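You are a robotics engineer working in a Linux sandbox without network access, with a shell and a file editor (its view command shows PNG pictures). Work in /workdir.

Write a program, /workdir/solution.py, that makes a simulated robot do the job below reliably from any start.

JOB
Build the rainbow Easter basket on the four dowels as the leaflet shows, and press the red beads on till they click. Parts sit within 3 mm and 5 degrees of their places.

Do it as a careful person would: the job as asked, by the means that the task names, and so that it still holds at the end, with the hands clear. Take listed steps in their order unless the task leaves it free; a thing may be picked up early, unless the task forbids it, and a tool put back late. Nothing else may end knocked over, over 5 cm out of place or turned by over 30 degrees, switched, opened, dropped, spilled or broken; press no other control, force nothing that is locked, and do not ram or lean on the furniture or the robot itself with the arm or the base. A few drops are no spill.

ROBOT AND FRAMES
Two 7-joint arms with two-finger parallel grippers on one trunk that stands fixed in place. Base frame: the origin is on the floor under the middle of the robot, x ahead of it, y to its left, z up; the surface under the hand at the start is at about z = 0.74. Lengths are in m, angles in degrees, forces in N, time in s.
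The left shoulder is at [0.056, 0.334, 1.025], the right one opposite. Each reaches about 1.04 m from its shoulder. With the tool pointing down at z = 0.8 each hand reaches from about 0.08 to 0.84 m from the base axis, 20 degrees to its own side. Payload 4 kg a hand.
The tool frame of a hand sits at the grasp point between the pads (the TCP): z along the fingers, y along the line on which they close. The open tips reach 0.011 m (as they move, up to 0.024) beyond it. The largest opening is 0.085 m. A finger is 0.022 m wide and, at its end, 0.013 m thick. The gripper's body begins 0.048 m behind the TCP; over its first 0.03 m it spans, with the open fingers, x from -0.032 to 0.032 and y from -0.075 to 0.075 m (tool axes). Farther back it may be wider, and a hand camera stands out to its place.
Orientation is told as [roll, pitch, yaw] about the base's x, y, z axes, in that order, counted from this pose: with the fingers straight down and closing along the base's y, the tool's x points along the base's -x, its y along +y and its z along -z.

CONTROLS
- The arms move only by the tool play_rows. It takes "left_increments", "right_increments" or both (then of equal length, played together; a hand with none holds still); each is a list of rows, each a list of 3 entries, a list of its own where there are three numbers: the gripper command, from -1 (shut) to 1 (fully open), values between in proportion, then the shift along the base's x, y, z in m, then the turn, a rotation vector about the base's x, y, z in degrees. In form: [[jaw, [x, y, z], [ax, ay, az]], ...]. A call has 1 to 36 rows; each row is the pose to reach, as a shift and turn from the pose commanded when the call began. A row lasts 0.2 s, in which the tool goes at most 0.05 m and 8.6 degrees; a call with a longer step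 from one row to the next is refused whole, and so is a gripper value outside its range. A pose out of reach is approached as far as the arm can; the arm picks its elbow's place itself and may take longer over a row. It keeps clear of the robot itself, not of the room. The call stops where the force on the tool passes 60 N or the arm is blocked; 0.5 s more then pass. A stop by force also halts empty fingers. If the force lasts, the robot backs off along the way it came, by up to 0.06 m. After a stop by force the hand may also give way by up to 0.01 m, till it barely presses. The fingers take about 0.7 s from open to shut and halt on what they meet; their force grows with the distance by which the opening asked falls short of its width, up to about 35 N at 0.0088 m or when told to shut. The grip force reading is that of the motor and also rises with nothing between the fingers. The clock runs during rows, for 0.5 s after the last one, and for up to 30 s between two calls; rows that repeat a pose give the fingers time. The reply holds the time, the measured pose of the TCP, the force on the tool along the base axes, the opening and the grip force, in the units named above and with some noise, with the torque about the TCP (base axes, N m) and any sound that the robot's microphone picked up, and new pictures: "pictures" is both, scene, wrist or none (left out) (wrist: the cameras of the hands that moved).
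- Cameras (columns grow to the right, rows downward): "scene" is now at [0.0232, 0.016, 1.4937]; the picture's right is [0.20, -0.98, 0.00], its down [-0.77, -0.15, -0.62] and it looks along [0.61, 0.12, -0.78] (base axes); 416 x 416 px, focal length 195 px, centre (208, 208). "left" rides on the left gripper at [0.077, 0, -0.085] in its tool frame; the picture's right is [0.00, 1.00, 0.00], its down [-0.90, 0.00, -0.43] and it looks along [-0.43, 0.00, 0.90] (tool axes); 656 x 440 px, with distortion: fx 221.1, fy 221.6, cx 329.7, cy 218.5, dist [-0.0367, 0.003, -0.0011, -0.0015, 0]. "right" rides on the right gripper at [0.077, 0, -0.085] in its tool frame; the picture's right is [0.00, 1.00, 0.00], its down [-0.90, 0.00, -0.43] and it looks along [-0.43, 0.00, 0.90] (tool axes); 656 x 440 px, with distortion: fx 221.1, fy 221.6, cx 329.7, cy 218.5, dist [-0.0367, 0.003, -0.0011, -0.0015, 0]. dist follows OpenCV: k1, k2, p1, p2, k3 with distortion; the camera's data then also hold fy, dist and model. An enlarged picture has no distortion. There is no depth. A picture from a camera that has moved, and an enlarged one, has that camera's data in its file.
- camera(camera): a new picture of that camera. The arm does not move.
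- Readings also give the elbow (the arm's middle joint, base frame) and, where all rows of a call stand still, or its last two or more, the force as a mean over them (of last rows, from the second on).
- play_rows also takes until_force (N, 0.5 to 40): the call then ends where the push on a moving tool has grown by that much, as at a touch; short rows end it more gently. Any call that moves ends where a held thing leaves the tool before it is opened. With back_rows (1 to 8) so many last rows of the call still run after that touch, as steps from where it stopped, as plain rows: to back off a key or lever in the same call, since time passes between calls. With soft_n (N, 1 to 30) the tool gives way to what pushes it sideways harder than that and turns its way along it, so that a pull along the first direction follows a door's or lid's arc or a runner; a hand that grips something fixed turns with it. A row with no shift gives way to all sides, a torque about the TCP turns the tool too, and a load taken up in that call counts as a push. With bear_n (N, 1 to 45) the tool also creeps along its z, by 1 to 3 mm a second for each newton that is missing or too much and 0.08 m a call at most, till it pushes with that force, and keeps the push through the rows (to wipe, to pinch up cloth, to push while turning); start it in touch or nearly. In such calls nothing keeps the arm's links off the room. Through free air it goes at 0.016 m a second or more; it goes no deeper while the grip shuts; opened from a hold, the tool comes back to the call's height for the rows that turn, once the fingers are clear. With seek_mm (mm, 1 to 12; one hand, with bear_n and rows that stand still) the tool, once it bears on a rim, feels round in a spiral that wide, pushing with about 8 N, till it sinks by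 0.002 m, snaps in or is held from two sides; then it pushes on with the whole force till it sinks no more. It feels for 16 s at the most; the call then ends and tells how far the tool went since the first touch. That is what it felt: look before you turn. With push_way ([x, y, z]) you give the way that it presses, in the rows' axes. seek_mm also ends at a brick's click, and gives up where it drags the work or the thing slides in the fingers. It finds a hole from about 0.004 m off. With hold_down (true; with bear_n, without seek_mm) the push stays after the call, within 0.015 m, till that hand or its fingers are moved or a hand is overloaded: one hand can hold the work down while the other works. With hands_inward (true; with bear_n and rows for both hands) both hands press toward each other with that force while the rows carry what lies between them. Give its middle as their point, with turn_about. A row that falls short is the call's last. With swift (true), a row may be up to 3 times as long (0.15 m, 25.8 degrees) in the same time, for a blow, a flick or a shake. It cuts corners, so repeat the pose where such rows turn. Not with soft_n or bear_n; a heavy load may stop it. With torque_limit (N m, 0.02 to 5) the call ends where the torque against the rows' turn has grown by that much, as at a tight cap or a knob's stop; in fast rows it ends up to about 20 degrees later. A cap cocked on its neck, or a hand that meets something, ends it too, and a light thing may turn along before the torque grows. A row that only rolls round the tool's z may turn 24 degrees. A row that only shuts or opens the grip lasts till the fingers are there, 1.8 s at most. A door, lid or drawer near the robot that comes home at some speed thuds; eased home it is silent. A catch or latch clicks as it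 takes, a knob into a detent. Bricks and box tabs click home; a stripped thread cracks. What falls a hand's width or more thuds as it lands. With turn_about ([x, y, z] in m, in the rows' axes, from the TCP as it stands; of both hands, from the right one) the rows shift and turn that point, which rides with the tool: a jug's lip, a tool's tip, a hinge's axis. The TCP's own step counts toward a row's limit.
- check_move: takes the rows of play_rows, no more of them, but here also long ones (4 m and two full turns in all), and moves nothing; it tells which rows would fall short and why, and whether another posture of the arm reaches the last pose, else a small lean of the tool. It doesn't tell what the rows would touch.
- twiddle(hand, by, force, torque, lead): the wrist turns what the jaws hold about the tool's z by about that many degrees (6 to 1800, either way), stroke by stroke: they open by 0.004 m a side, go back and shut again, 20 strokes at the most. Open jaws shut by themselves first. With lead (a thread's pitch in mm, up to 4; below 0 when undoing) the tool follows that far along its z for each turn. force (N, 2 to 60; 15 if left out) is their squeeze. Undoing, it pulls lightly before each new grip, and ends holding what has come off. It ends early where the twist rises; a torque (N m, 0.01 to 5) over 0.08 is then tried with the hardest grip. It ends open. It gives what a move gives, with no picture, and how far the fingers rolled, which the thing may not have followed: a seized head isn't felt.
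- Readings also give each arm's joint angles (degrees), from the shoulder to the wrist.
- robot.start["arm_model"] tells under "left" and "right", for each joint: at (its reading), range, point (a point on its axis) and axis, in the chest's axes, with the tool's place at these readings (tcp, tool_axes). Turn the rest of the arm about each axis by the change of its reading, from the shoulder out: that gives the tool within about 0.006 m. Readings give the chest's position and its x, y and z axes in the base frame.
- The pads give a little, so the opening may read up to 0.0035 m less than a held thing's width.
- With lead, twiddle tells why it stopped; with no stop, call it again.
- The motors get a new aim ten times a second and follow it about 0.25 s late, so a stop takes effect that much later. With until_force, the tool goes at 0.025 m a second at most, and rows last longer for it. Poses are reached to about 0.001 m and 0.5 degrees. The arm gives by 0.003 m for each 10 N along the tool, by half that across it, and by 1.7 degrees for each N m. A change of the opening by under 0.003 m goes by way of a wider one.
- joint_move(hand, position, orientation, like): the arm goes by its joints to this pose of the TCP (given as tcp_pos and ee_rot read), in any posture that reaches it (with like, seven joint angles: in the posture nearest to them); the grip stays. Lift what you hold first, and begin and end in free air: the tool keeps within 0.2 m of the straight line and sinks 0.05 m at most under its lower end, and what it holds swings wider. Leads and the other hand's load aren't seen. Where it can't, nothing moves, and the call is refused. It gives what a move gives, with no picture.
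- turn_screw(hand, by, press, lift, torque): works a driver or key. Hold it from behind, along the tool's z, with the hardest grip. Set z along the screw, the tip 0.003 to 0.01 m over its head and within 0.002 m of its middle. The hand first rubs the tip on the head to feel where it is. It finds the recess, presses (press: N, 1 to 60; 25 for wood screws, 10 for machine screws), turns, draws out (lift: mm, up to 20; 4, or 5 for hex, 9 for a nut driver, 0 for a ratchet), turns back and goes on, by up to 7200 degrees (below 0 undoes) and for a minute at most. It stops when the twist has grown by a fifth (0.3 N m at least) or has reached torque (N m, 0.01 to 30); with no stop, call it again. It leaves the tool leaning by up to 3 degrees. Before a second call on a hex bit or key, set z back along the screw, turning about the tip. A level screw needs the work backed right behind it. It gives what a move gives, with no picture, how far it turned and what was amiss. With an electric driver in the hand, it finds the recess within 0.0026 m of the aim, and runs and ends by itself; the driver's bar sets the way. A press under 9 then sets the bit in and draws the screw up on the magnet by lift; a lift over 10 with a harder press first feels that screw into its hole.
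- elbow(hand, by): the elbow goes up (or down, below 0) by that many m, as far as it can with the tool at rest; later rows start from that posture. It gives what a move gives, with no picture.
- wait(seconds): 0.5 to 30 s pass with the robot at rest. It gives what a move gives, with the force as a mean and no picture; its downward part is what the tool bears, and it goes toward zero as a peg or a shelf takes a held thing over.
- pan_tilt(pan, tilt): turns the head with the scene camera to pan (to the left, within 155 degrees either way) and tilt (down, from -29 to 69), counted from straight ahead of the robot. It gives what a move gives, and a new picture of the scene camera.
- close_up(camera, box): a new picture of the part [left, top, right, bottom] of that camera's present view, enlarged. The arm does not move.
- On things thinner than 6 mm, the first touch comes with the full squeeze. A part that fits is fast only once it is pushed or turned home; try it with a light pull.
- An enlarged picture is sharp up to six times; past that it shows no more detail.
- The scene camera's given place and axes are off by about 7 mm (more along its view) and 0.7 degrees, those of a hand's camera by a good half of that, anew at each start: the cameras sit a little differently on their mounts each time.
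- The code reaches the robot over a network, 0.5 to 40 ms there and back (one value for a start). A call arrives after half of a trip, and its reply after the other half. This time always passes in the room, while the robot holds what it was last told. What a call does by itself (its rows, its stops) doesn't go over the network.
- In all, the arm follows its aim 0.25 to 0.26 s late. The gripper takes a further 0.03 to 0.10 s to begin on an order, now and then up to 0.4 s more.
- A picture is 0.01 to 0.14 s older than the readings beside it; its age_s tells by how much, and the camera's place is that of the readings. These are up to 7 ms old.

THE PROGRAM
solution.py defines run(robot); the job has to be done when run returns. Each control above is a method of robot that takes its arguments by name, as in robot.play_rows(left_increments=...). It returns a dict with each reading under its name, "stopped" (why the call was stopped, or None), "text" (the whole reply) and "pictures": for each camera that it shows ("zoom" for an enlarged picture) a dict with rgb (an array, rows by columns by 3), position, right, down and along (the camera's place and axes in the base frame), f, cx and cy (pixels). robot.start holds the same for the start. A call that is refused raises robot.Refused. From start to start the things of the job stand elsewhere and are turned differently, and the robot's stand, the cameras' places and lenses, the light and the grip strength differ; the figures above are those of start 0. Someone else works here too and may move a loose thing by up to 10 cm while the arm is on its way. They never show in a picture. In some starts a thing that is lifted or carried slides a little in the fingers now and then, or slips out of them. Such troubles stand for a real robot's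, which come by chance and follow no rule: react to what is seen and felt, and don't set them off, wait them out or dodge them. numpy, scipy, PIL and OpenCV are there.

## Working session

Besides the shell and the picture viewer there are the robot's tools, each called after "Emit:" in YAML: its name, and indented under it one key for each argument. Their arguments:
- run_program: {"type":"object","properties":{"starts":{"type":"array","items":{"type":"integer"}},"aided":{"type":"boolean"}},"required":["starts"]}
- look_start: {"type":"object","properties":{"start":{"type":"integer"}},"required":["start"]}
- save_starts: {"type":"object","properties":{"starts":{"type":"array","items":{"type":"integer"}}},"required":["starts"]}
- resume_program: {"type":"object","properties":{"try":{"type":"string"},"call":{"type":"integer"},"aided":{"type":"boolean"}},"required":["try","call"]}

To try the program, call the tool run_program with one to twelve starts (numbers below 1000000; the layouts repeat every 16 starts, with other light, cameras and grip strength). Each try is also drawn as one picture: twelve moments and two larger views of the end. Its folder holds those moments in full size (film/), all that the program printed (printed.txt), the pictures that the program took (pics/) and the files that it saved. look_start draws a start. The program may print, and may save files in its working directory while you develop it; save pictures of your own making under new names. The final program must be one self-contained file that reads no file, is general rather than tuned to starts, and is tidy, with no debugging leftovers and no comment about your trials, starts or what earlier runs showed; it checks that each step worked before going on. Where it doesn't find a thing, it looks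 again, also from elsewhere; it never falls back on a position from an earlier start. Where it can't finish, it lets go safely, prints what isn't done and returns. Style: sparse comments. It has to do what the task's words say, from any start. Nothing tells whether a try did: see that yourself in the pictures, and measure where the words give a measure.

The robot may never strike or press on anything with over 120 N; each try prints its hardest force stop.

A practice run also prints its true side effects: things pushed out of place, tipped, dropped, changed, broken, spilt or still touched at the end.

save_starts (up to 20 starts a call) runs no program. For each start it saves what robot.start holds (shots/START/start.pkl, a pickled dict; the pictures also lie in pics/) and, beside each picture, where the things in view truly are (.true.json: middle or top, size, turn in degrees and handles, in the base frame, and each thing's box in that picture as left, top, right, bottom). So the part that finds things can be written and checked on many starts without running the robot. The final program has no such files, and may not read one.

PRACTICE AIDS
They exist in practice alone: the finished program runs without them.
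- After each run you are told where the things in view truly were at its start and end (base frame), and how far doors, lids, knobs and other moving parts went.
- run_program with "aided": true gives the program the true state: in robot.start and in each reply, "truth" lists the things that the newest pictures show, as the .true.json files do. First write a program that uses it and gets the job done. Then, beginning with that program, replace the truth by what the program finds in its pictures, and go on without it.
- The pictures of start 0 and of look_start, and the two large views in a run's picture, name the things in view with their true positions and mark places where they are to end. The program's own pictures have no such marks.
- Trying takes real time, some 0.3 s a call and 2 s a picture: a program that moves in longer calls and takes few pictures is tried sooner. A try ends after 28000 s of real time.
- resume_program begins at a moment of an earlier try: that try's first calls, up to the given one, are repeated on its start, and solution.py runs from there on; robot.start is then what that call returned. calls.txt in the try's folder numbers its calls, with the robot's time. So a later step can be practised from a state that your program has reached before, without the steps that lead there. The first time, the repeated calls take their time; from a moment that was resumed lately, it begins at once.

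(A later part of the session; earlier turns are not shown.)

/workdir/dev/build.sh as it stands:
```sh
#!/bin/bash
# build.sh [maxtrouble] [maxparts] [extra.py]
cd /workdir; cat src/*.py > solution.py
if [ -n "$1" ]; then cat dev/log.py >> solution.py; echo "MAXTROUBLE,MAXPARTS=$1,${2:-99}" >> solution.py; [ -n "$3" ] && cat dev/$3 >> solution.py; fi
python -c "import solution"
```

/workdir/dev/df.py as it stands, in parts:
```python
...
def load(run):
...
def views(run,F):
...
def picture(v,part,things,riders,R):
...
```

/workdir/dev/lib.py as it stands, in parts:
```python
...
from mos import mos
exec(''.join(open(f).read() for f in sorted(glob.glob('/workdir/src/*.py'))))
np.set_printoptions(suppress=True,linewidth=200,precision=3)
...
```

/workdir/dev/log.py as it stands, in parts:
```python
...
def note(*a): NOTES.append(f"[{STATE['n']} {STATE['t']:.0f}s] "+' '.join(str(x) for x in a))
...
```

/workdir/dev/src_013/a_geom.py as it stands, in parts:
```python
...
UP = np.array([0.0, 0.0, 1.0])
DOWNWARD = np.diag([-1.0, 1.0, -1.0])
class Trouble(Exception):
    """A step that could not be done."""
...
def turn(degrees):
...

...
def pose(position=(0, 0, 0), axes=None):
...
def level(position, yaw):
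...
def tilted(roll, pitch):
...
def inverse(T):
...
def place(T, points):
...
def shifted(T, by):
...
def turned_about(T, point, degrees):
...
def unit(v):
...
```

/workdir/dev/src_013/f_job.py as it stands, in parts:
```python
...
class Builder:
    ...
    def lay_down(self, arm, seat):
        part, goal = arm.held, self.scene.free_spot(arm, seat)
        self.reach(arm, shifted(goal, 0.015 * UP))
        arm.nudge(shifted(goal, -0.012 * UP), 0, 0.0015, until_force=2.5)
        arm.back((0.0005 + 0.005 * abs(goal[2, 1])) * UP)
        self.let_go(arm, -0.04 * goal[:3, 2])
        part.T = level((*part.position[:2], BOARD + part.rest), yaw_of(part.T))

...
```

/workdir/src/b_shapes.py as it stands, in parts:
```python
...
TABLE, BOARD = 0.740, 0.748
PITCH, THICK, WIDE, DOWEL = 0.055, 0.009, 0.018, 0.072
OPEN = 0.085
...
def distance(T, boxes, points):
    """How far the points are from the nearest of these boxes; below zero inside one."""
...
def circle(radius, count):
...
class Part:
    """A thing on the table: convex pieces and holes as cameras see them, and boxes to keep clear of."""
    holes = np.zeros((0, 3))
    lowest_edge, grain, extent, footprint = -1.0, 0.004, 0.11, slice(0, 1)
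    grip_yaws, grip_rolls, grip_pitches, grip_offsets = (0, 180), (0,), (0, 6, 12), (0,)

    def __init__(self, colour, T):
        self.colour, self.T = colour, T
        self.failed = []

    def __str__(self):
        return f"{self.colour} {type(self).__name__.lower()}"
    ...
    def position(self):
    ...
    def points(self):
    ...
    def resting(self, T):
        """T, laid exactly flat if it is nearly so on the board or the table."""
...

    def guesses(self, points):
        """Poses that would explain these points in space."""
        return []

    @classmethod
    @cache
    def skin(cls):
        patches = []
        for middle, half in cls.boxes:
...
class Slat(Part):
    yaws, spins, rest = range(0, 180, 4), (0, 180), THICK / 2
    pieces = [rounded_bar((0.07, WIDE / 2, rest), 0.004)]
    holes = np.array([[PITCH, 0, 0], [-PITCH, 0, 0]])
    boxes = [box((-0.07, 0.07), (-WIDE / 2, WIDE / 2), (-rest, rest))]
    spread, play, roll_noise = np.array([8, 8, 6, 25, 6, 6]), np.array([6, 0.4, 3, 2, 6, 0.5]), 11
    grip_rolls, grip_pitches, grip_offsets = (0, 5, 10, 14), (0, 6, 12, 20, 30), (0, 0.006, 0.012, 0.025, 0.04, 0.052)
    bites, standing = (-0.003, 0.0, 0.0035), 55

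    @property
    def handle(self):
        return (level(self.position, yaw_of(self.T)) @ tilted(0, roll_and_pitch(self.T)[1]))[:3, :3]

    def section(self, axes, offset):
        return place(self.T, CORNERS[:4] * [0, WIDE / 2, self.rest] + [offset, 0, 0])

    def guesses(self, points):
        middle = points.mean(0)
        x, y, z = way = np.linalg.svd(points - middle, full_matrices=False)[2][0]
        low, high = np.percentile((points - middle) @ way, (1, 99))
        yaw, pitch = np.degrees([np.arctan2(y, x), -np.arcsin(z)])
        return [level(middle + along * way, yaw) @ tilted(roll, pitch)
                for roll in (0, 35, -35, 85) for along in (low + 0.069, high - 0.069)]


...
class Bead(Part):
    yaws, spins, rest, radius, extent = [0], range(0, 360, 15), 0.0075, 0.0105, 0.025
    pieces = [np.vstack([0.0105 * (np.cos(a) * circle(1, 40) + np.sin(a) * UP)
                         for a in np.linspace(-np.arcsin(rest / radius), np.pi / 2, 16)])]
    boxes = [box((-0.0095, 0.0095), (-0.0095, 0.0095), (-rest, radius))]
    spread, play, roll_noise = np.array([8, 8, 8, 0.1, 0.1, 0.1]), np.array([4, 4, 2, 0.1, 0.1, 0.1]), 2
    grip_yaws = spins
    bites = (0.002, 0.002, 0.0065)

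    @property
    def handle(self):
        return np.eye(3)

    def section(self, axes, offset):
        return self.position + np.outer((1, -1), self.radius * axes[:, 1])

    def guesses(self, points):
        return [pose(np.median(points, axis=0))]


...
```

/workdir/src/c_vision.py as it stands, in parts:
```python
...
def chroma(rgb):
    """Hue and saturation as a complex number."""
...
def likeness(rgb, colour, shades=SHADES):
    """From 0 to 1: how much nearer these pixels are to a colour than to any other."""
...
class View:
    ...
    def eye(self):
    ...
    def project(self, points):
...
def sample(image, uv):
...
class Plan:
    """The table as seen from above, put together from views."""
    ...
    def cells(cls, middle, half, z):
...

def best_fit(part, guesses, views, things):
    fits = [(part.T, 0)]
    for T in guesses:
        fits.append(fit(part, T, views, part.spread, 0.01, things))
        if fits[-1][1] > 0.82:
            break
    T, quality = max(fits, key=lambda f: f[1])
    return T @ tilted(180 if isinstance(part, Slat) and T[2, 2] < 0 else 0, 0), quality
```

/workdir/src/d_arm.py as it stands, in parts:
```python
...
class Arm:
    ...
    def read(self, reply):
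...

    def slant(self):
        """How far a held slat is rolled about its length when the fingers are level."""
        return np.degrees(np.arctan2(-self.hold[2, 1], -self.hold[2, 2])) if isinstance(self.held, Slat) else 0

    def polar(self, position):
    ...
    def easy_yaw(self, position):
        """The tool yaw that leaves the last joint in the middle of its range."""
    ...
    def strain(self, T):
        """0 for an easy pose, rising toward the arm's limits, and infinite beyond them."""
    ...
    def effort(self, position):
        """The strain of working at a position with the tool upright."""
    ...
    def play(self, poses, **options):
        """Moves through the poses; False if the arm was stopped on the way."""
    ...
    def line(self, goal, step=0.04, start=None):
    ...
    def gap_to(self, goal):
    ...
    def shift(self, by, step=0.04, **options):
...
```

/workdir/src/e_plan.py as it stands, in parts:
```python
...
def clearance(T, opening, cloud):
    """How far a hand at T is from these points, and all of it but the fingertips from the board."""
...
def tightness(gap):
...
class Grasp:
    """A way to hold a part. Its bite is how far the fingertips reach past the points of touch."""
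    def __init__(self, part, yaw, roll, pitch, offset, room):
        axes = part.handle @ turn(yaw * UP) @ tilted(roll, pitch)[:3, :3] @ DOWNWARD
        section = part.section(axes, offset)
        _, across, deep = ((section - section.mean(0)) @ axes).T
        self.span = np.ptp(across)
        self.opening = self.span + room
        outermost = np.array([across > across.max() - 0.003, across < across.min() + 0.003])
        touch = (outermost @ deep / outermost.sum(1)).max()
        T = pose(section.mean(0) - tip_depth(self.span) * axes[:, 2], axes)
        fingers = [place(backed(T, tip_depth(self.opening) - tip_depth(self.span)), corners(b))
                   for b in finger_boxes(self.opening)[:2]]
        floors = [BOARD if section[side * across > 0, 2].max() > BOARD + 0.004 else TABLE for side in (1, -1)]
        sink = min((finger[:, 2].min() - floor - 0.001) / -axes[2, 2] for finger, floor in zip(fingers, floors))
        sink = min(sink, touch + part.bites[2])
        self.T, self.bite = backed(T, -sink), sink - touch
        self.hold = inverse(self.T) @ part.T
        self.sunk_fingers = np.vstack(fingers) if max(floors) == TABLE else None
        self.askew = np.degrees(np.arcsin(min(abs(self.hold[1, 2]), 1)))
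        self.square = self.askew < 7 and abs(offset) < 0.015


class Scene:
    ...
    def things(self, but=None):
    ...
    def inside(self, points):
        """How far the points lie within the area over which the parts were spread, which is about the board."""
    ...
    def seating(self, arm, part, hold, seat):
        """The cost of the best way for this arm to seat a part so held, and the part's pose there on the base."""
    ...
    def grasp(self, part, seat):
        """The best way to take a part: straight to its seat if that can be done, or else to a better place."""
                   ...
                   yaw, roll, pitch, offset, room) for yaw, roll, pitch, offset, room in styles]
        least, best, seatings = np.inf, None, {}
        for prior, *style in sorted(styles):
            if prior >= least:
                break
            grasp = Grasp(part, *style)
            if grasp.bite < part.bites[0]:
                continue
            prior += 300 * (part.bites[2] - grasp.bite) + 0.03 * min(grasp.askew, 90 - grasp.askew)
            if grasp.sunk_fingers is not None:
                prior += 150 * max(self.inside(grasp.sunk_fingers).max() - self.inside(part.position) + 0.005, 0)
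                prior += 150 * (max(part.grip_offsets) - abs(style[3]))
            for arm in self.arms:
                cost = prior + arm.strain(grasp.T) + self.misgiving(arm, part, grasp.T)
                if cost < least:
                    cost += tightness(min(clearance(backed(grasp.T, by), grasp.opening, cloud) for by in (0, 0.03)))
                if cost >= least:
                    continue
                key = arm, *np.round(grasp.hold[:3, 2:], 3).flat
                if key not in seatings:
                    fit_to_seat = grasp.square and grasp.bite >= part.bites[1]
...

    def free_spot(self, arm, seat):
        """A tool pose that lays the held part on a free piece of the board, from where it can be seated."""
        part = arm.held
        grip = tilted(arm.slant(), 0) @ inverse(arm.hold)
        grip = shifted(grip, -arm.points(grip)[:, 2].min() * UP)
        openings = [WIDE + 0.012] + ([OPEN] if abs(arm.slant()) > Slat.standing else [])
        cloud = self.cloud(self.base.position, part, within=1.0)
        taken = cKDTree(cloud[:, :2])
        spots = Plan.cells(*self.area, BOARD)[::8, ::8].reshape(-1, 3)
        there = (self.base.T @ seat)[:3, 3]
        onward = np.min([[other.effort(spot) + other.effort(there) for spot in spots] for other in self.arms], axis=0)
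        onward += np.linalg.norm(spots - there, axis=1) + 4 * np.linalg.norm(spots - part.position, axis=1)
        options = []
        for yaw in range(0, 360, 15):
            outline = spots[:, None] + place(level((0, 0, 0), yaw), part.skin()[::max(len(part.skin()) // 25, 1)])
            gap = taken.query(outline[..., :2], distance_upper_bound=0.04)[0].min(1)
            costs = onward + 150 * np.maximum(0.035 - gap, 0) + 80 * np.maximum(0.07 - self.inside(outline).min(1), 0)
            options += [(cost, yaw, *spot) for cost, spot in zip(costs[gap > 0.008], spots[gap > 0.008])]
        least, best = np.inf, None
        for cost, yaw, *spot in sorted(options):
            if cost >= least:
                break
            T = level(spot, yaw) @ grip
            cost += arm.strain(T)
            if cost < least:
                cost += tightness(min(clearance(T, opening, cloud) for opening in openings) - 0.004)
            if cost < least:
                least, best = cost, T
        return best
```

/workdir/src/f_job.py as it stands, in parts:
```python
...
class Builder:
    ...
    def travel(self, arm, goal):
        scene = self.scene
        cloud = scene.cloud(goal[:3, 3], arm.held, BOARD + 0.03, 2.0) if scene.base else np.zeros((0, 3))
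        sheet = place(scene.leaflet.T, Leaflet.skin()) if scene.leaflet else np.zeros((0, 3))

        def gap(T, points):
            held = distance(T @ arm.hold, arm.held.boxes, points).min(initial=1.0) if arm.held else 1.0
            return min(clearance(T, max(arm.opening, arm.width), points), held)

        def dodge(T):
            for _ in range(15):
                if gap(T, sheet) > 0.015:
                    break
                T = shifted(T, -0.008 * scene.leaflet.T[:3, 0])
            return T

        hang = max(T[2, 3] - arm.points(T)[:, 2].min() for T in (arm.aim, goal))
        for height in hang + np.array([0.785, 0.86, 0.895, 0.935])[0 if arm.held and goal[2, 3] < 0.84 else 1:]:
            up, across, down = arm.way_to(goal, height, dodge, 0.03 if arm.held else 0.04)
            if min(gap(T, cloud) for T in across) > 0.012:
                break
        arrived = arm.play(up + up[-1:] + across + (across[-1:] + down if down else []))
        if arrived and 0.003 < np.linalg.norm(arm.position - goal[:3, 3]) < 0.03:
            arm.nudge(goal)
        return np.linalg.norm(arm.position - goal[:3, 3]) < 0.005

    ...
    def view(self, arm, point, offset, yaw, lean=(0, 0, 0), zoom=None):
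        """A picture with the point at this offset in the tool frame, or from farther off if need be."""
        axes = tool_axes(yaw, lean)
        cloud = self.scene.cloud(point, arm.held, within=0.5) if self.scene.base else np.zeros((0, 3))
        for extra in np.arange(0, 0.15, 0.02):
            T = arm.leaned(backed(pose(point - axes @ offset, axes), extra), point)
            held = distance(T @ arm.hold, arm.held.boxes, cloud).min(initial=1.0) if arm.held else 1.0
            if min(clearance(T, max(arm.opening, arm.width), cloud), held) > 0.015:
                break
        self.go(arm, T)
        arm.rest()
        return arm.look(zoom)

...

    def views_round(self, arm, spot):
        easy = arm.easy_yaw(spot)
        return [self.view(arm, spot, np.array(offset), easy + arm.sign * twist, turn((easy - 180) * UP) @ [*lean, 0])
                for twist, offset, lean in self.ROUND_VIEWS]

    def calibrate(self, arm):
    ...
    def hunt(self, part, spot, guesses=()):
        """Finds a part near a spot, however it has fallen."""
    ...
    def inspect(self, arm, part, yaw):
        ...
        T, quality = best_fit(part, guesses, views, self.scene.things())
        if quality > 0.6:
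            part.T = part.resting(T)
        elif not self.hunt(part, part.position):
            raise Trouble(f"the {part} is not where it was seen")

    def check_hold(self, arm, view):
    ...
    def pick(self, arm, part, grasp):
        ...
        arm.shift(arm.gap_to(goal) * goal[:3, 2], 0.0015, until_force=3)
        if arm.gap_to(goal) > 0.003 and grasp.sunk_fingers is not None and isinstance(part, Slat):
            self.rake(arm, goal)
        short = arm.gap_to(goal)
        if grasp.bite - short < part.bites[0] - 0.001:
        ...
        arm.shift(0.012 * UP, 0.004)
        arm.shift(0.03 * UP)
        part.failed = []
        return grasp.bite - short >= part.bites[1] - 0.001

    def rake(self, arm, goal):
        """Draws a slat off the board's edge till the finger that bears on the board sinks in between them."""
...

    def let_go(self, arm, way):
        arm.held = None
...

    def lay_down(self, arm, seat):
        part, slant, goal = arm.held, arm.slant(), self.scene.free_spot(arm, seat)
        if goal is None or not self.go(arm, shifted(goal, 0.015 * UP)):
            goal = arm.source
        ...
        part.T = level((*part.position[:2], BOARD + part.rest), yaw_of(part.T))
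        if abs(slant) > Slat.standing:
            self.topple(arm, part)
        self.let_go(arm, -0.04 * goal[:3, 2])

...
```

View /workdir/v.png

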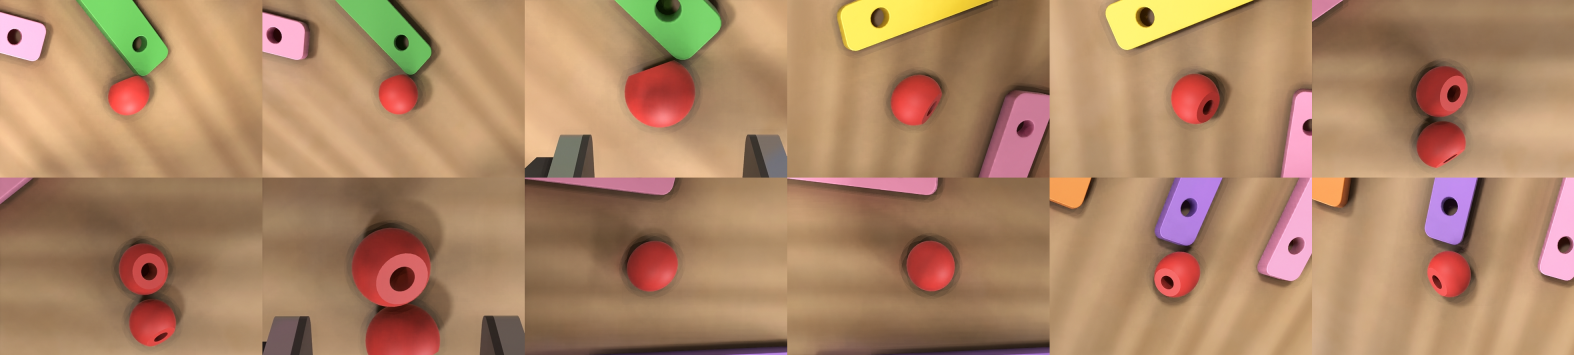

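```bash
cd /workdir && cp -r src dev/src_015 && python - <<'EOF'
import re
def sub(f,a,b,n=1):
    p='/workdir/src/'+f; s=open(p).read(); assert s.count(a)>=1,(f,a); assert n==0 or s.count(a)==n,(f,a,s.count(a)); open(p,'w').write(s.replace(a,b))
# shapes
sub('b_shapes.py','''    holes = np.zeros((0, 3))
''','''    pieces, holes = [], np.zeros((0, 3))
''')
sub('b_shapes.py','''        """Poses that would explain these points in space."""
        return []
''','''        """Poses that would explain these points in space."""
        return []

    def laid(self, hold):
        """How it is turned when it is laid down from this hold."""
        return np.eye(4)
''')
sub('b_shapes.py','''    bites, standing = (-0.003, 0.0, 0.0035), 55
''','''    bites = (-0.003, 0.0, 0.0035)
''')
sub('b_shapes.py','''    def guesses(self, points):
        middle = points.mean(0)
''','''    def laid(self, hold):
        return tilted(np.degrees(np.arctan2(-hold[2, 1], -hold[2, 2])), 0)

    def guesses(self, points):
        middle = points.mean(0)
''')
sub('b_shapes.py','''    grip_yaws = spins
    bites = (0.002, 0.002, 0.0065)
''','''    grip_yaws, grip_pitches, grip_offsets = spins, (0, 6, 12, 20, 35), (0, 0.006)
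    bites = (0.002, 0.002, 0.0065)
''')
sub('b_shapes.py','''        return self.position + np.outer((1, -1), self.radius * axes[:, 1])
''','''        return self.position + offset * axes[:, 0] + np.outer((1, -1), self.radius * axes[:, 1])

    def laid(self, hold):
        ways = [tilted(0, pitch) @ pose(axes=DOWNWARD @ hold[:3, :3]) for pitch in range(-35, 36)]
        return max(ways, key=lambda T: T[2, 2])
''')
# vision
sub('c_vision.py','''def best_fit(''','''def bead_axes(views, middle):
    """How a bead is turned, going by its dark hole and by the flat round that, which cuts its outline."""
    ways = [turn(yaw * UP) @ turn([0, tilt, 0]) for tilt in (0, *range(50, 181, 6)) for yaw in range(0, 360, 6)]
    mouths, score = -np.array(ways)[:, :, 2], 0
    for view in views:
        ray, free = unit(view.eye - middle), view.free()
        facing, hole, cap = mouths @ ray, *(view.project(middle + r * mouths) for r in (Bead.rest, 0.009))
        light = sample(view.rgb, hole)[0, :, 0]
        dark = np.clip(2 - 2.5 * light / np.median(light), 0, 1)
        cut = 1 - likeness(sample(view.rgb, cap), "red")[0]
        signs = np.where(facing > 0.3, dark, cut) - 0.4
        score += signs * (facing > -0.3) * sample(free, hole)[0]
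    return ways[np.argmax(score)]


def best_fit(''')
# arm
sub('d_arm.py','''    def slant(self):
        """How far a held slat is rolled about its length when the fingers are level."""
        return np.degrees(np.arctan2(-self.hold[2, 1], -self.hold[2, 2])) if isinstance(self.held, Slat) else 0
''','''    def room(self, T, cloud):
        """How far the hand and what it holds are from these points, with the tool at T."""
        held = distance(T @ self.hold, self.held.boxes, cloud).min(initial=1.0) if self.held else 1.0
        return min(clearance(T, max(self.opening, self.width), cloud), held)

    def holds_on_edge(self):
        return isinstance(self.held, Slat) and self.held.laid(self.hold)[2, 2] < 0.57
''')
# plan
sub('e_plan.py','''        self.sunk_fingers = np.vstack(fingers) if max(floors) == TABLE else None
        self.askew = np.degrees(np.arcsin(min(abs(self.hold[1, 2]), 1)))
        self.square = self.askew < 7 and abs(offset) < 0.015
''','''        self.sunk_fingers = np.vstack(fingers) if max(floors) == TABLE and isinstance(part, Slat) else None
        askew, tilt = np.degrees([np.arcsin(min(abs(self.hold[1, 2]), 1)), np.arccos(np.clip(-self.hold[2, 2], -1, 1))])
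        self.square = askew < 7 and abs(offset) < 0.015 and part.T[2, 2] > 0.9
        self.cost = 300 * (part.bites[2] - self.bite) + 0.03 * min(askew, 90 - askew)
        if isinstance(part, Bead):
            self.cost += 0.12 * tilt * (part.T[2, 2] < 0.9)
        if self.sunk_fingers is not None:
            # It may have to be raked off the board's edge, which takes a finger's corner at the slat's end.
            self.cost += 150 * (max(part.grip_offsets) - abs(offset)) + 0.2 * abs(abs(pitch) - 12)
''')
sub('e_plan.py','''            prior += 300 * (part.bites[2] - grasp.bite) + 0.03 * min(grasp.askew, 90 - grasp.askew)
            if grasp.sunk_fingers is not None:
                prior += 150 * max(self.inside(grasp.sunk_fingers).max() - self.inside(part.position) + 0.005, 0)
                prior += 150 * (max(part.grip_offsets) - abs(style[3]))
''','''            prior += grasp.cost
            if grasp.sunk_fingers is not None:
                prior += 150 * max(self.inside(grasp.sunk_fingers).max() - self.inside(part.position) + 0.005, 0)
''')
s=open('/workdir/src/e_plan.py').read()
i=s.index('    def free_spot')
s=s[:i]+'''    def free_spot(self, arm, seat):
        """A tool pose that lays the held part on a free piece of the board, from where it can be seated."""
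        part = arm.held
        grip = part.laid(arm.hold) @ inverse(arm.hold)
        grip = shifted(grip, -arm.points(grip)[:, 2].min() * UP)
        openings = [WIDE + 0.012] + ([OPEN] if arm.holds_on_edge() else [])
        flat = type(part)(part.colour, pose((BOARD + part.rest) * UP))
        regrasps = [Grasp(flat, yaw, 0, 0, 0, 0.014) for yaw in (0, 180)]
        onward = {other: min(self.seating(other, part, regrasps[0].hold, seat)[0], 5) for other in self.arms}
        cloud = self.cloud(self.base.position, part, within=1.0)
        taken = cKDTree(cloud[:, :2])
        spots = Plan.cells(*self.area, BOARD)[::8, ::8].reshape(-1, 3)
        ease = np.min([[other.effort(spot) + onward[other] for spot in spots] for other in self.arms], axis=0)
        way = np.linalg.norm(spots - (self.base.T @ seat)[:3, 3], axis=1)
        way += 4 * np.linalg.norm(spots - part.position, axis=1)
        options = []
        for yaw in range(0, 360, 15):
            outline = spots[:, None] + place(level((0, 0, 0), yaw), part.skin()[::max(len(part.skin()) // 25, 1)])
            gap = taken.query(outline[..., :2], distance_upper_bound=0.04)[0].min(1)
            costs = way + 150 * np.maximum(0.035 - gap, 0) + 80 * np.maximum(0.07 - self.inside(outline).min(1), 0)
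            options += [(cost + least, cost, yaw, *spot) for least, cost, spot, g in zip(ease, costs, spots, gap)
                        if g > 0.008]
        least, best = np.inf, None
        for bound, cost, yaw, *spot in sorted(options):
            if bound >= least:
                break
            T = level(spot, yaw) @ grip
            cost += arm.strain(T)
            if cost < least:
                cost += tightness(min(clearance(T, opening, cloud) for opening in openings) - 0.004)
            if cost < least:
                tools = [level((*spot[:2], 0), yaw) @ grasp.T for grasp in regrasps]
                cost += min(tightness(clearance(tool, regrasps[0].opening, cloud) - 0.006)
                            + min(other.strain(tool) + onward[other] for other in self.arms) for tool in tools)
            if cost < least:
                least, best = cost, T
        return best
'''
open('/workdir/src/e_plan.py','w').write(s)
# job
sub('f_job.py','''        def gap(T, points):
            held = distance(T @ arm.hold, arm.held.boxes, points).min(initial=1.0) if arm.held else 1.0
            return min(clearance(T, max(arm.opening, arm.width), points), held)

''','')
sub('f_job.py','if gap(T, sheet) > 0.015','if arm.room(T, sheet) > 0.015')
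sub('f_job.py','min(gap(T, cloud) for T in across)','min(arm.room(T, cloud) for T in across)')
sub('f_job.py','''            held = distance(T @ arm.hold, arm.held.boxes, cloud).min(initial=1.0) if arm.held else 1.0
            if min(clearance(T, max(arm.opening, arm.width), cloud), held) > 0.015:
''','''            if arm.room(T, cloud) > 0.015:
''')
sub('f_job.py','''    def views_round(self, arm, spot):
        easy = arm.easy_yaw(spot)
        return [self.view(arm, spot, np.array(offset), easy + arm.sign * twist, turn((easy - 180) * UP) @ [*lean, 0])
                for twist, offset, lean in self.ROUND_VIEWS]
''','''    def views_round(self, arm, spot, zoom=None):
        easy = arm.easy_yaw(spot)
        return [self.view(arm, spot, offset, easy + arm.sign * twist, turn((easy - 180) * UP) @ [*lean, 0], zoom)
                for twist, offset, lean in self.ROUND_VIEWS]
''')
sub('f_job.py','''        if quality > 0.6:
            part.T = part.resting(T)
        elif not self.hunt(part, part.position):
            raise Trouble(f"the {part} is not where it was seen")
''','''        if quality > 0.6 and isinstance(part, Bead):
            stands = min(abs(T[2, 3] - part.rest - floor) for floor in (BOARD, TABLE)) < 0.0013
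            if not stands or bead_axes(views, T[:3, 3])[2, 2] < 1:
                views += self.views_round(arm, T[:3, 3], zoom)
                T = best_fit(part, [T], views, self.scene.things())[0]
            T = pose(T[:3, 3], bead_axes(views, T[:3, 3]))
        if quality > 0.6:
            part.T = part.resting(T)
        elif not self.hunt(part, part.position):
            raise Trouble(f"the {part} is not where it was seen")
''')
sub('f_job.py','''        if arm.gap_to(goal) > 0.003 and grasp.sunk_fingers is not None and isinstance(part, Slat):
            self.rake(arm, goal)
''','''        if arm.gap_to(goal) > 0.003 and grasp.sunk_fingers is not None:
            goal = self.rake(arm, part, goal)
''')
sub('f_job.py','''        arm.shift(0.03 * UP)
        part.failed = []
''','''        self.draw_in(arm)
        part.failed = []
''')
s=open('/workdir/src/f_job.py').read()
i=s.index('    def rake'); j=s.index('    def let_go')
s=s[:i]+'''    def rake(self, arm, part, goal):
        """Swings a slat's end off the board's edge till the finger that bears on the board sinks in between them."""
        pivot = max(place(part.T, part.holes), key=lambda hole: np.linalg.norm(hole - goal[:3, 3]))
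        swing = min((1.9 * UP, -1.9 * UP), key=lambda by: self.scene.inside(turned_about(goal, pivot, by)[:3, 3]))
        for _ in range(6):
            arm.play(arm.line(turned_about(arm.aim, pivot, swing), 0.001), bear_n=2, push_way=[0, 0, -1])
            goal = turned_about(goal, pivot, swing)
            if arm.position[2] - goal[2, 3] < 0.004:
                arm.shift((goal[2, 3] - arm.position[2]) * UP, 0.001, until_force=2)
                break
        return shifted(arm.T, (goal[2, 3] - arm.position[2]) * UP)

    def draw_in(self, arm):
        """Lifts a part clear of its neighbours, bringing it in over the board if it lay near the table's edge."""
        (middle, half), spot = self.scene.area, arm.held.position
        inward = np.r_[np.clip(spot[:2], middle - half + 0.08, middle + half - 0.08) - spot[:2], 0]
        cloud = self.scene.cloud(spot, arm.held, within=0.5)
        for aside in sorted(np.linspace(-0.24, 0.24, 13), key=abs) if np.linalg.norm(inward) > 0.02 else ():
            corner = shifted(arm.aim, [0, aside, 0])
            over = shifted(corner, 0.03 * UP + 0.3 * inward)
            way = arm.line(corner, 0.02) + arm.line(over, 0.02, corner)
            way += arm.line(shifted(over, 0.7 * inward), 0.02, over)
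            if all(arm.room(T, cloud) > 0.003 and arm.strain(T) < np.inf for T in way):
                return arm.play(way)
        arm.shift(0.03 * UP)

'''+s[j:]
open('/workdir/src/f_job.py','w').write(s)
sub('f_job.py','''        part, slant, goal = arm.held, arm.slant(), self.scene.free_spot(arm, seat)
''','''        part, goal = arm.held, self.scene.free_spot(arm, seat)
''')
sub('f_job.py','''        if abs(slant) > Slat.standing:
''','''        if arm.holds_on_edge():
''')
EOF
dev/build.sh 7 99 && cat > dev/t20.py <<'EOF'
from df import *
for run,ns,tr in (('014_start0',(83,),73),('014_start0',(134,),124),('014_start0',(165,),'?'),('014_start0',(109,56,141,189),0),('014_start9',(124,),'?'),('014_start9',(55,79,101,131,156),0)):
    for n in ns:
        F=max([F for F in load(run) if any(v['pic'].get('n')==n for v in F['views'])],key=lambda F:F['q'])
        V=views(run,F); R=bead_axes(V,F['R'][:3,3]); print(run,n,tr,F['R'][:3,3],np.degrees(np.arccos(R[2,2])).round(),-R[:,2])
import collections; C=collections.Counter(); Z=[]
for d in sorted(glob.glob('/workdir/runs/015*')):
    run=os.path.basename(d)
    for F in load(run):
        if F['kind']=='Bead' and len(F['views'])==2:
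            R=bead_axes(views(run,F),F['R'][:3,3]); C[np.degrees(np.arccos(R[2,2])).round()]+=1; Z.append(min((F['R'][2,3]-.0075-f for f in(BOARD,TABLE)),key=abs))
print(C,np.sort(np.array(Z)*1e3).round(1))
EOF
cd dev && python t20.py
```

```text
014_start0 83 73 [ 0.594 -0.144  0.758] 62.0 [ 0.441  0.765 -0.469]
014_start0 134 124 [0.605 0.468 0.757] 116.0 [ 0.821 -0.366  0.438]
014_start0 165 ? [ 0.498 -0.079  0.757] 146.0 [ 0.227 -0.511  0.829]
014_start0 109 0 [0.605 0.335 0.755] 0.0 [-0. -0. -1.]
014_start0 56 0 [ 0.402 -0.215  0.748] 0.0 [-0. -0. -1.]
014_start0 141 0 [ 0.431 -0.171  0.755] 0.0 [-0. -0. -1.]
014_start0 189 0 [0.692 0.433 0.755] 0.0 [-0. -0. -1.]
014_start9 124 ? [ 0.348 -0.212  0.758] 116.0 [-0.855 -0.278  0.438]
014_start9 55 0 [ 0.492 -0.27   0.756] 0.0 [-0. -0. -1.]
014_start9 79 0 [ 0.487 -0.194  0.756] 0.0 [-0. -0. -1.]
014_start9 101 0 [ 0.423 -0.283  0.756] 0.0 [-0. -0. -1.]
014_start9 131 0 [0.28  0.296 0.756] 0.0 [-0. -0. -1.]
014_start9 156 0 [0.448 0.372 0.755] 0.0 [-0. -0. -1.]
Counter({np.float64(0.0): 29, np.float64(92.0): 3, np.float64(98.0): 2, np.float64(104.0): 1, np.float64(110.0): 1}) [-1.  -0.9 -0.7 -0.7 -0.6 -0.6 -0.6 -0.6 -0.5 -0.5 -0.5 -0.4 -0.4 -0.3 -0.2 -0.2  0.   0.   0.1  0.1  0.1  0.1  0.2  0.2  0.3  0.3  0.4  0.5  0.5  0.5  0.5  0.6  0.7  0.9  1.1  1.6]
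```

```bash
cd /workdir/dev && cat > t21.py <<'EOF'
from df import *
ims=[]
for d in sorted(glob.glob('/workdir/runs/015*')):
    run=os.path.basename(d)
    for F in load(run):
        if F['kind']=='Bead' and len(F['views'])==2:
            V=views(run,F); c=F['R'][:3,3]; R=bead_axes(V,c)
            if R[2,2]<1:
                for v in V:
                    im=v.picture['rgb'][...,::-1].copy(); u=v.project(c).astype(int)
                    cv2.circle(im,tuple(v.project(c-.009*R[:,2]).round().astype(int)),2,(0,255,0),-1)
                    cv2.circle(im,tuple(v.project(c-.0075*R[:,2]).round().astype(int)),2,(255,255,0),-1)
                    im=cv2.copyMakeBorder(im,100,100,100,100,0); ims.append(im[u[1]+10:u[1]+190,u[0]+10:u[0]+190])
mos(ims,8,'/workdir/v.png')
EOF
python t21.py
```

```text
(no output)
```

View /workdir/v.png

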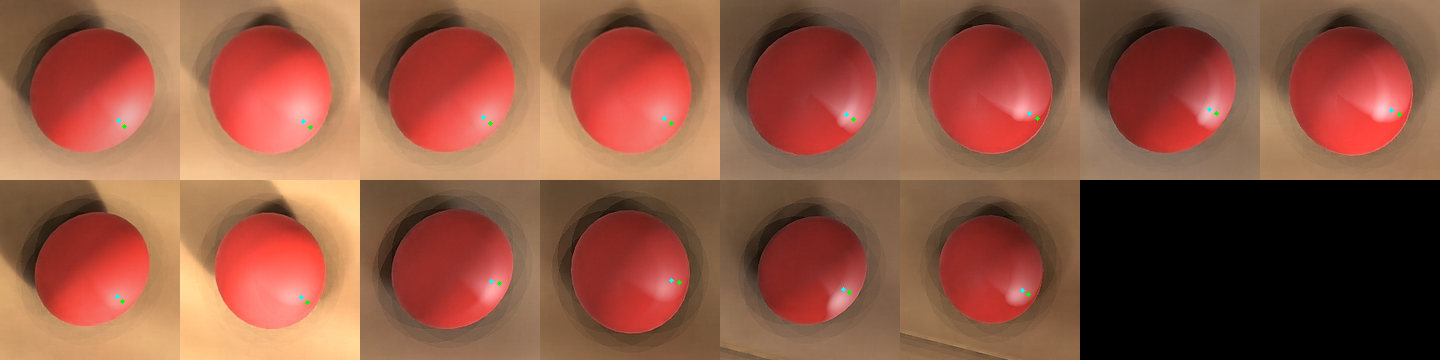

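```bash
cd /workdir && python - <<'EOF'
p='/workdir/src/c_vision.py'; s=open(p).read()
a='''        cut = 1 - likeness(sample(view.rgb, cap), "red")[0]
'''
b='''        cut = np.clip(np.abs(np.angle(chroma(sample(view.rgb, cap)[0]), deg=True)) / 10 - 1, 0, 1)
'''
assert a in s; open(p,'w').write(s.replace(a,b))
EOF
cd dev && python t20.py && cd .. && timeout 550 python dev/t10.py 2 6 11 12 13 14 15
```

```text
014_start0 83 73 [ 0.594 -0.144  0.758] 62.0 [ 0.441  0.765 -0.469]
014_start0 134 124 [0.605 0.468 0.757] 134.0 [ 0.657 -0.293  0.695]
014_start0 165 ? [ 0.498 -0.079  0.757] 146.0 [ 0.227 -0.511  0.829]
014_start0 109 0 [0.605 0.335 0.755] 0.0 [-0. -0. -1.]
014_start0 56 0 [ 0.402 -0.215  0.748] 0.0 [-0. -0. -1.]
014_start0 141 0 [ 0.431 -0.171  0.755] 0.0 [-0. -0. -1.]
014_start0 189 0 [0.692 0.433 0.755] 0.0 [-0. -0. -1.]
014_start9 124 ? [ 0.348 -0.212  0.758] 116.0 [-0.855 -0.278  0.438]
014_start9 55 0 [ 0.492 -0.27   0.756] 0.0 [-0. -0. -1.]
014_start9 79 0 [ 0.487 -0.194  0.756] 0.0 [-0. -0. -1.]
014_start9 101 0 [ 0.423 -0.283  0.756] 0.0 [-0. -0. -1.]
014_start9 131 0 [0.28  0.296 0.756] 0.0 [-0. -0. -1.]
014_start9 156 0 [0.448 0.372 0.755] 0.0 [-0. -0. -1.]
Counter({np.float64(0.0): 36}) [-1.  -0.9 -0.7 -0.7 -0.6 -0.6 -0.6 -0.6 -0.5 -0.5 -0.5 -0.4 -0.4 -0.3 -0.2 -0.2  0.   0.   0.1  0.1  0.1  0.1  0.2  0.2  0.3  0.3  0.4  0.5  0.5  0.5  0.5  0.6  0.7  0.9  1.1  1.6]
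start 2 [0.302 0.075 0.767] [0.624 0.105 0.74 ] 15
   Slat [ 0.299 -0.125  0.752] 0 left direct lean [-6.  0.] off 0.0 bite 2.4 room 14 tw -30 clr 15 t 2.8
   Slat [ 0.422 -0.263  0.752] 0 left direct lean [-6.  0.] off 0.0 bite 2.4 room 14 tw -34 clr 21 t 2.3
   Slat [0.286 0.395 0.752] 0 left direct lean [-5.  4.] off -0.0 bite 2.4 room 14 tw 33 clr 32 t 2.6
   Slat [ 0.581 -0.005  0.744] 0 left RELAY lean [-12.  -5.] off -0.051 bite -1.9 room 9 tw -54 clr 7 t 9.1
   Slat [ 0.564 -0.212  0.752] 6 right direct lean [ 0. -0.] off 0.0 bite 3.5 room 14 tw 20 clr 37 t 2.5
   Slat [ 0.245 -0.125  0.752] 0 right direct lean [ 0. -0.] off 0.0 bite 3.5 room 14 tw 40 clr 15 t 2.6
   Slat [0.195 0.306 0.744] 0 right RELAY lean [12.  0.] off 0.051 bite 1.2 room 9 tw 17 clr 27 t 3.8
   Slat [ 0.366 -0.223  0.752] 0 left direct lean [-6.  2.] off 0.0 bite 2.4 room 14 tw -47 clr 14 t 2.5
   Slat [0.564 0.298 0.744] 0 left RELAY lean [-12.  -0.] off -0.051 bite 1.2 room 9 tw 81 clr 15 t 5.8
start 6 [0.417 0.206 0.767] [0.809 0.12  0.74 ] 15
   Slat [0.744 0.086 0.744] 0 left direct lean [-12.  -2.] off -0.012 bite 1.2 room 9 tw -62 clr 16 t 4.5
   Slat [ 0.353 -0.154  0.75 ] 22 right RELAY lean [ -1. -10.] off 0.0 bite 2.4 room 14 tw 47 clr 25 t 6.5
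start 11 [0.352 0.075 0.767] [0.684 0.071 0.74 ] 15
   Slat [0.248 0.103 0.744] 0 left RELAY lean [-12.   0.] off -0.051 bite 1.2 room 5 tw -42 clr 4 t 6.8
   Slat [0.295 0.275 0.752] 0 left direct lean [ 6. -0.] off 0.0 bite 2.4 room 14 tw -70 clr 29 t 1.7
   Bead [0.632 0.333 0.747]  left direct lean [ 0. -0.] off 0.0 bite 6.5 room 14 tw 45 clr 14 t 0.1
start 12 [0.528 0.06  0.767] [0.856 0.046 0.74 ] 15
   Slat [0.404 0.044 0.749] 36 left RELAY lean [ -0. -10.] off 0.025 bite 3.1 room 14 tw -48 clr 14 t 7.9
   Slat [ 0.661 -0.125  0.752] 0 right direct lean [6. 0.] off -0.012 bite 2.4 room 14 tw 73 clr 7 t 2.7
   Slat [0.495 0.501 0.749] 39 left RELAY lean [-10.   0.] off 0.0 bite 2.8 room 14 tw -27 clr 25 t 4.5
   Slat [0.407 0.256 0.752] 16 left RELAY lean [ 0. -0.] off 0.0 bite 1.0 room 14 tw -61 clr 37 t 6.4
   Hoop [0.719 0.092 0.751]  left direct lean [-10.  -8.] off -0.017 bite 8.0 room 14 tw -52 clr 38 t 0.2
   Bead [0.786 0.267 0.747]  left direct lean [ -0. -12.] off -0.006 bite 5.6 room 14 tw 6 clr 24 t 1.1
start 13 [0.367 0.045 0.767] [0.763 0.073 0.74 ] 15
   Slat [ 0.683 -0.126  0.744] 0 right RELAY lean [11. -4.] off -0.051 bite 1.2 room 9 tw 56 clr 19 t 3.9
   Slat [0.483 0.105 0.752] 0 right RELAY lean [ 0. -0.] off -0.052 bite 3.5 room 14 tw 39 clr 12 t 9.4
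   Slat [0.345 0.275 0.752] 0 left direct lean [ 0. -0.] off -0.006 bite 3.5 room 9 tw -79 clr 4 t 3.4
   Slat [0.386 0.272 0.752] 0 left direct lean [ 0. -0.] off -0.006 bite 3.5 room 9 tw -73 clr 4 t 3.1
   Hoop [0.618 0.095 0.748]  left direct lean [ 0. -0.] off 0.0 bite 8.0 room 14 tw 16 clr 77 t 0.0
   Bead [0.67  0.299 0.747]  left direct lean [ 0. -0.] off 0.0 bite 6.5 room 14 tw 3 clr 19 t 0.1
start 14 [0.367 0.018 0.767] [ 0.709 -0.03   0.74 ] 15
   Slat [0.619 0.267 0.752] 11 left RELAY lean [ 0. -0.] off 0.0 bite 1.8 room 14 tw -59 clr 28 t 6.0
   Slat [ 0.254 -0.175  0.744] 0 right direct lean [-12.  -0.] off 0.012 bite 1.2 room 9 tw 42 clr 15 t 4.1
start 15 [0.418 0.174 0.767] [0.988 0.55  0.74 ] 15
   Slat [0.296 0.22  0.744] 0 left RELAY lean [-6.  0.] off -0.052 bite 2.4 room 14 tw -64 clr 9 t 5.7
   Slat [ 0.701 -0.083  0.752] 4 right direct lean [-1. -6.] off 0.0 bite 2.4 room 14 tw -28 clr 36 t 1.0
   Bead [0.294 0.478 0.747]  left direct lean [ 0. -0.] off 0.0 bite 6.5 room 14 tw -1 clr 29 t 0.1
```

```bash
cd /workdir && python - <<'EOF'
def sub(f,a,b):
    p='/workdir/src/'+f; s=open(p).read(); assert s.count(a)==1,(f,a,s.count(a)); open(p,'w').write(s.replace(a,b))
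sub('e_plan.py','''        self.cost = 300 * (part.bites[2] - self.bite) + 0.03 * min(askew, 90 - askew)
''','''        self.cost = 300 * (part.bites[2] - self.bite) + 800 * max(part.bites[1] - self.bite, 0)
        self.cost += 0.03 * min(askew, 90 - askew)
''')
sub('e_plan.py','150 * (max(part.grip_offsets) - abs(offset)) + 0.2 * abs(abs(pitch) - 12)','200 * (max(part.grip_offsets) - abs(offset)) + 0.15 * abs(abs(pitch) - 12)')
EOF
cat > dev/drop.py <<'EOF'
CHANCE={Slat:.3,Hoop:.7,Bead:.5}
_play=Arm.play
def truths(name):
    t=STATE['truth']; t=t.get('things',t) if isinstance(t,dict) else t
    return [(x['centre'],x['yaw'],x['tilt']) for x in (t or []) if name in x['name']]
def play(self,poses,**o):
    part=self.held
    if 'rng' not in STATE: STATE['rng']=np.random.default_rng(int(abs(self.first.picture['rgb'].sum()))%2**31); STATE['done']={}
    rng=STATE['rng']
    key=part and (part.colour,len(STATE['b'].scene.built))
    if part and not o and len(poses)>5 and poses[-1][2,3]>.845 and key not in STATE['done']:
        STATE['done'][key]=1
        if rng.random()<CHANCE[type(part)]:
            k=int(len(poses)*(1-.6*rng.random()**1.5)); k=min(k,len(poses)-1)
            if k>20: _play(self,poses[:k-10]); poses=poses[k-10:]; k=10
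            rows=self.rows(poses[:k+1]+[poses[min(k+1,len(poses)-1)]]*2)
            for r in rows[k-1:]: r[0]=2*(self.width+.008)/OPEN-1
            self.held=None; self.read(self.robot.play_rows(**{self.side+'_increments':rows})); self.aim=self.T.copy(); self.opening=self.width
            note('INJECTED drop of',part,'at',self.position,'rel base',self.position-STATE['b'].scene.base.position,'row',k,'of',len(poses))
            print('injected',part); STATE['troubles']-=1
            raise Trouble(f"the {part} slipped out of the fingers")
    return _play(self,poses,**o)
Arm.play=play
_init=Builder.__init__
def init(self,robot): _init(self,robot); STATE['b']=self
Builder.__init__=init
EOF
dev/build.sh 8 99 drop.py; python dev/t10.py 2 14 | grep 0.744
```

```text
   Slat [ 0.581 -0.005  0.744] 0 left RELAY lean [ 0. -5.] off -0.052 bite 0.3 room 9 tw -50 clr 9 t 8.0
   Slat [0.195 0.306 0.744] 0 right RELAY lean [12.  0.] off 0.051 bite 1.2 room 9 tw 17 clr 27 t 3.6
   Slat [0.564 0.298 0.744] 0 left RELAY lean [-12.  -0.] off -0.051 bite 1.2 room 9 tw 81 clr 15 t 5.0
   Slat [ 0.254 -0.175  0.744] 0 right RELAY lean [-6. -0.] off -0.052 bite 2.4 room 9 tw 39 clr 19 t 3.8
```

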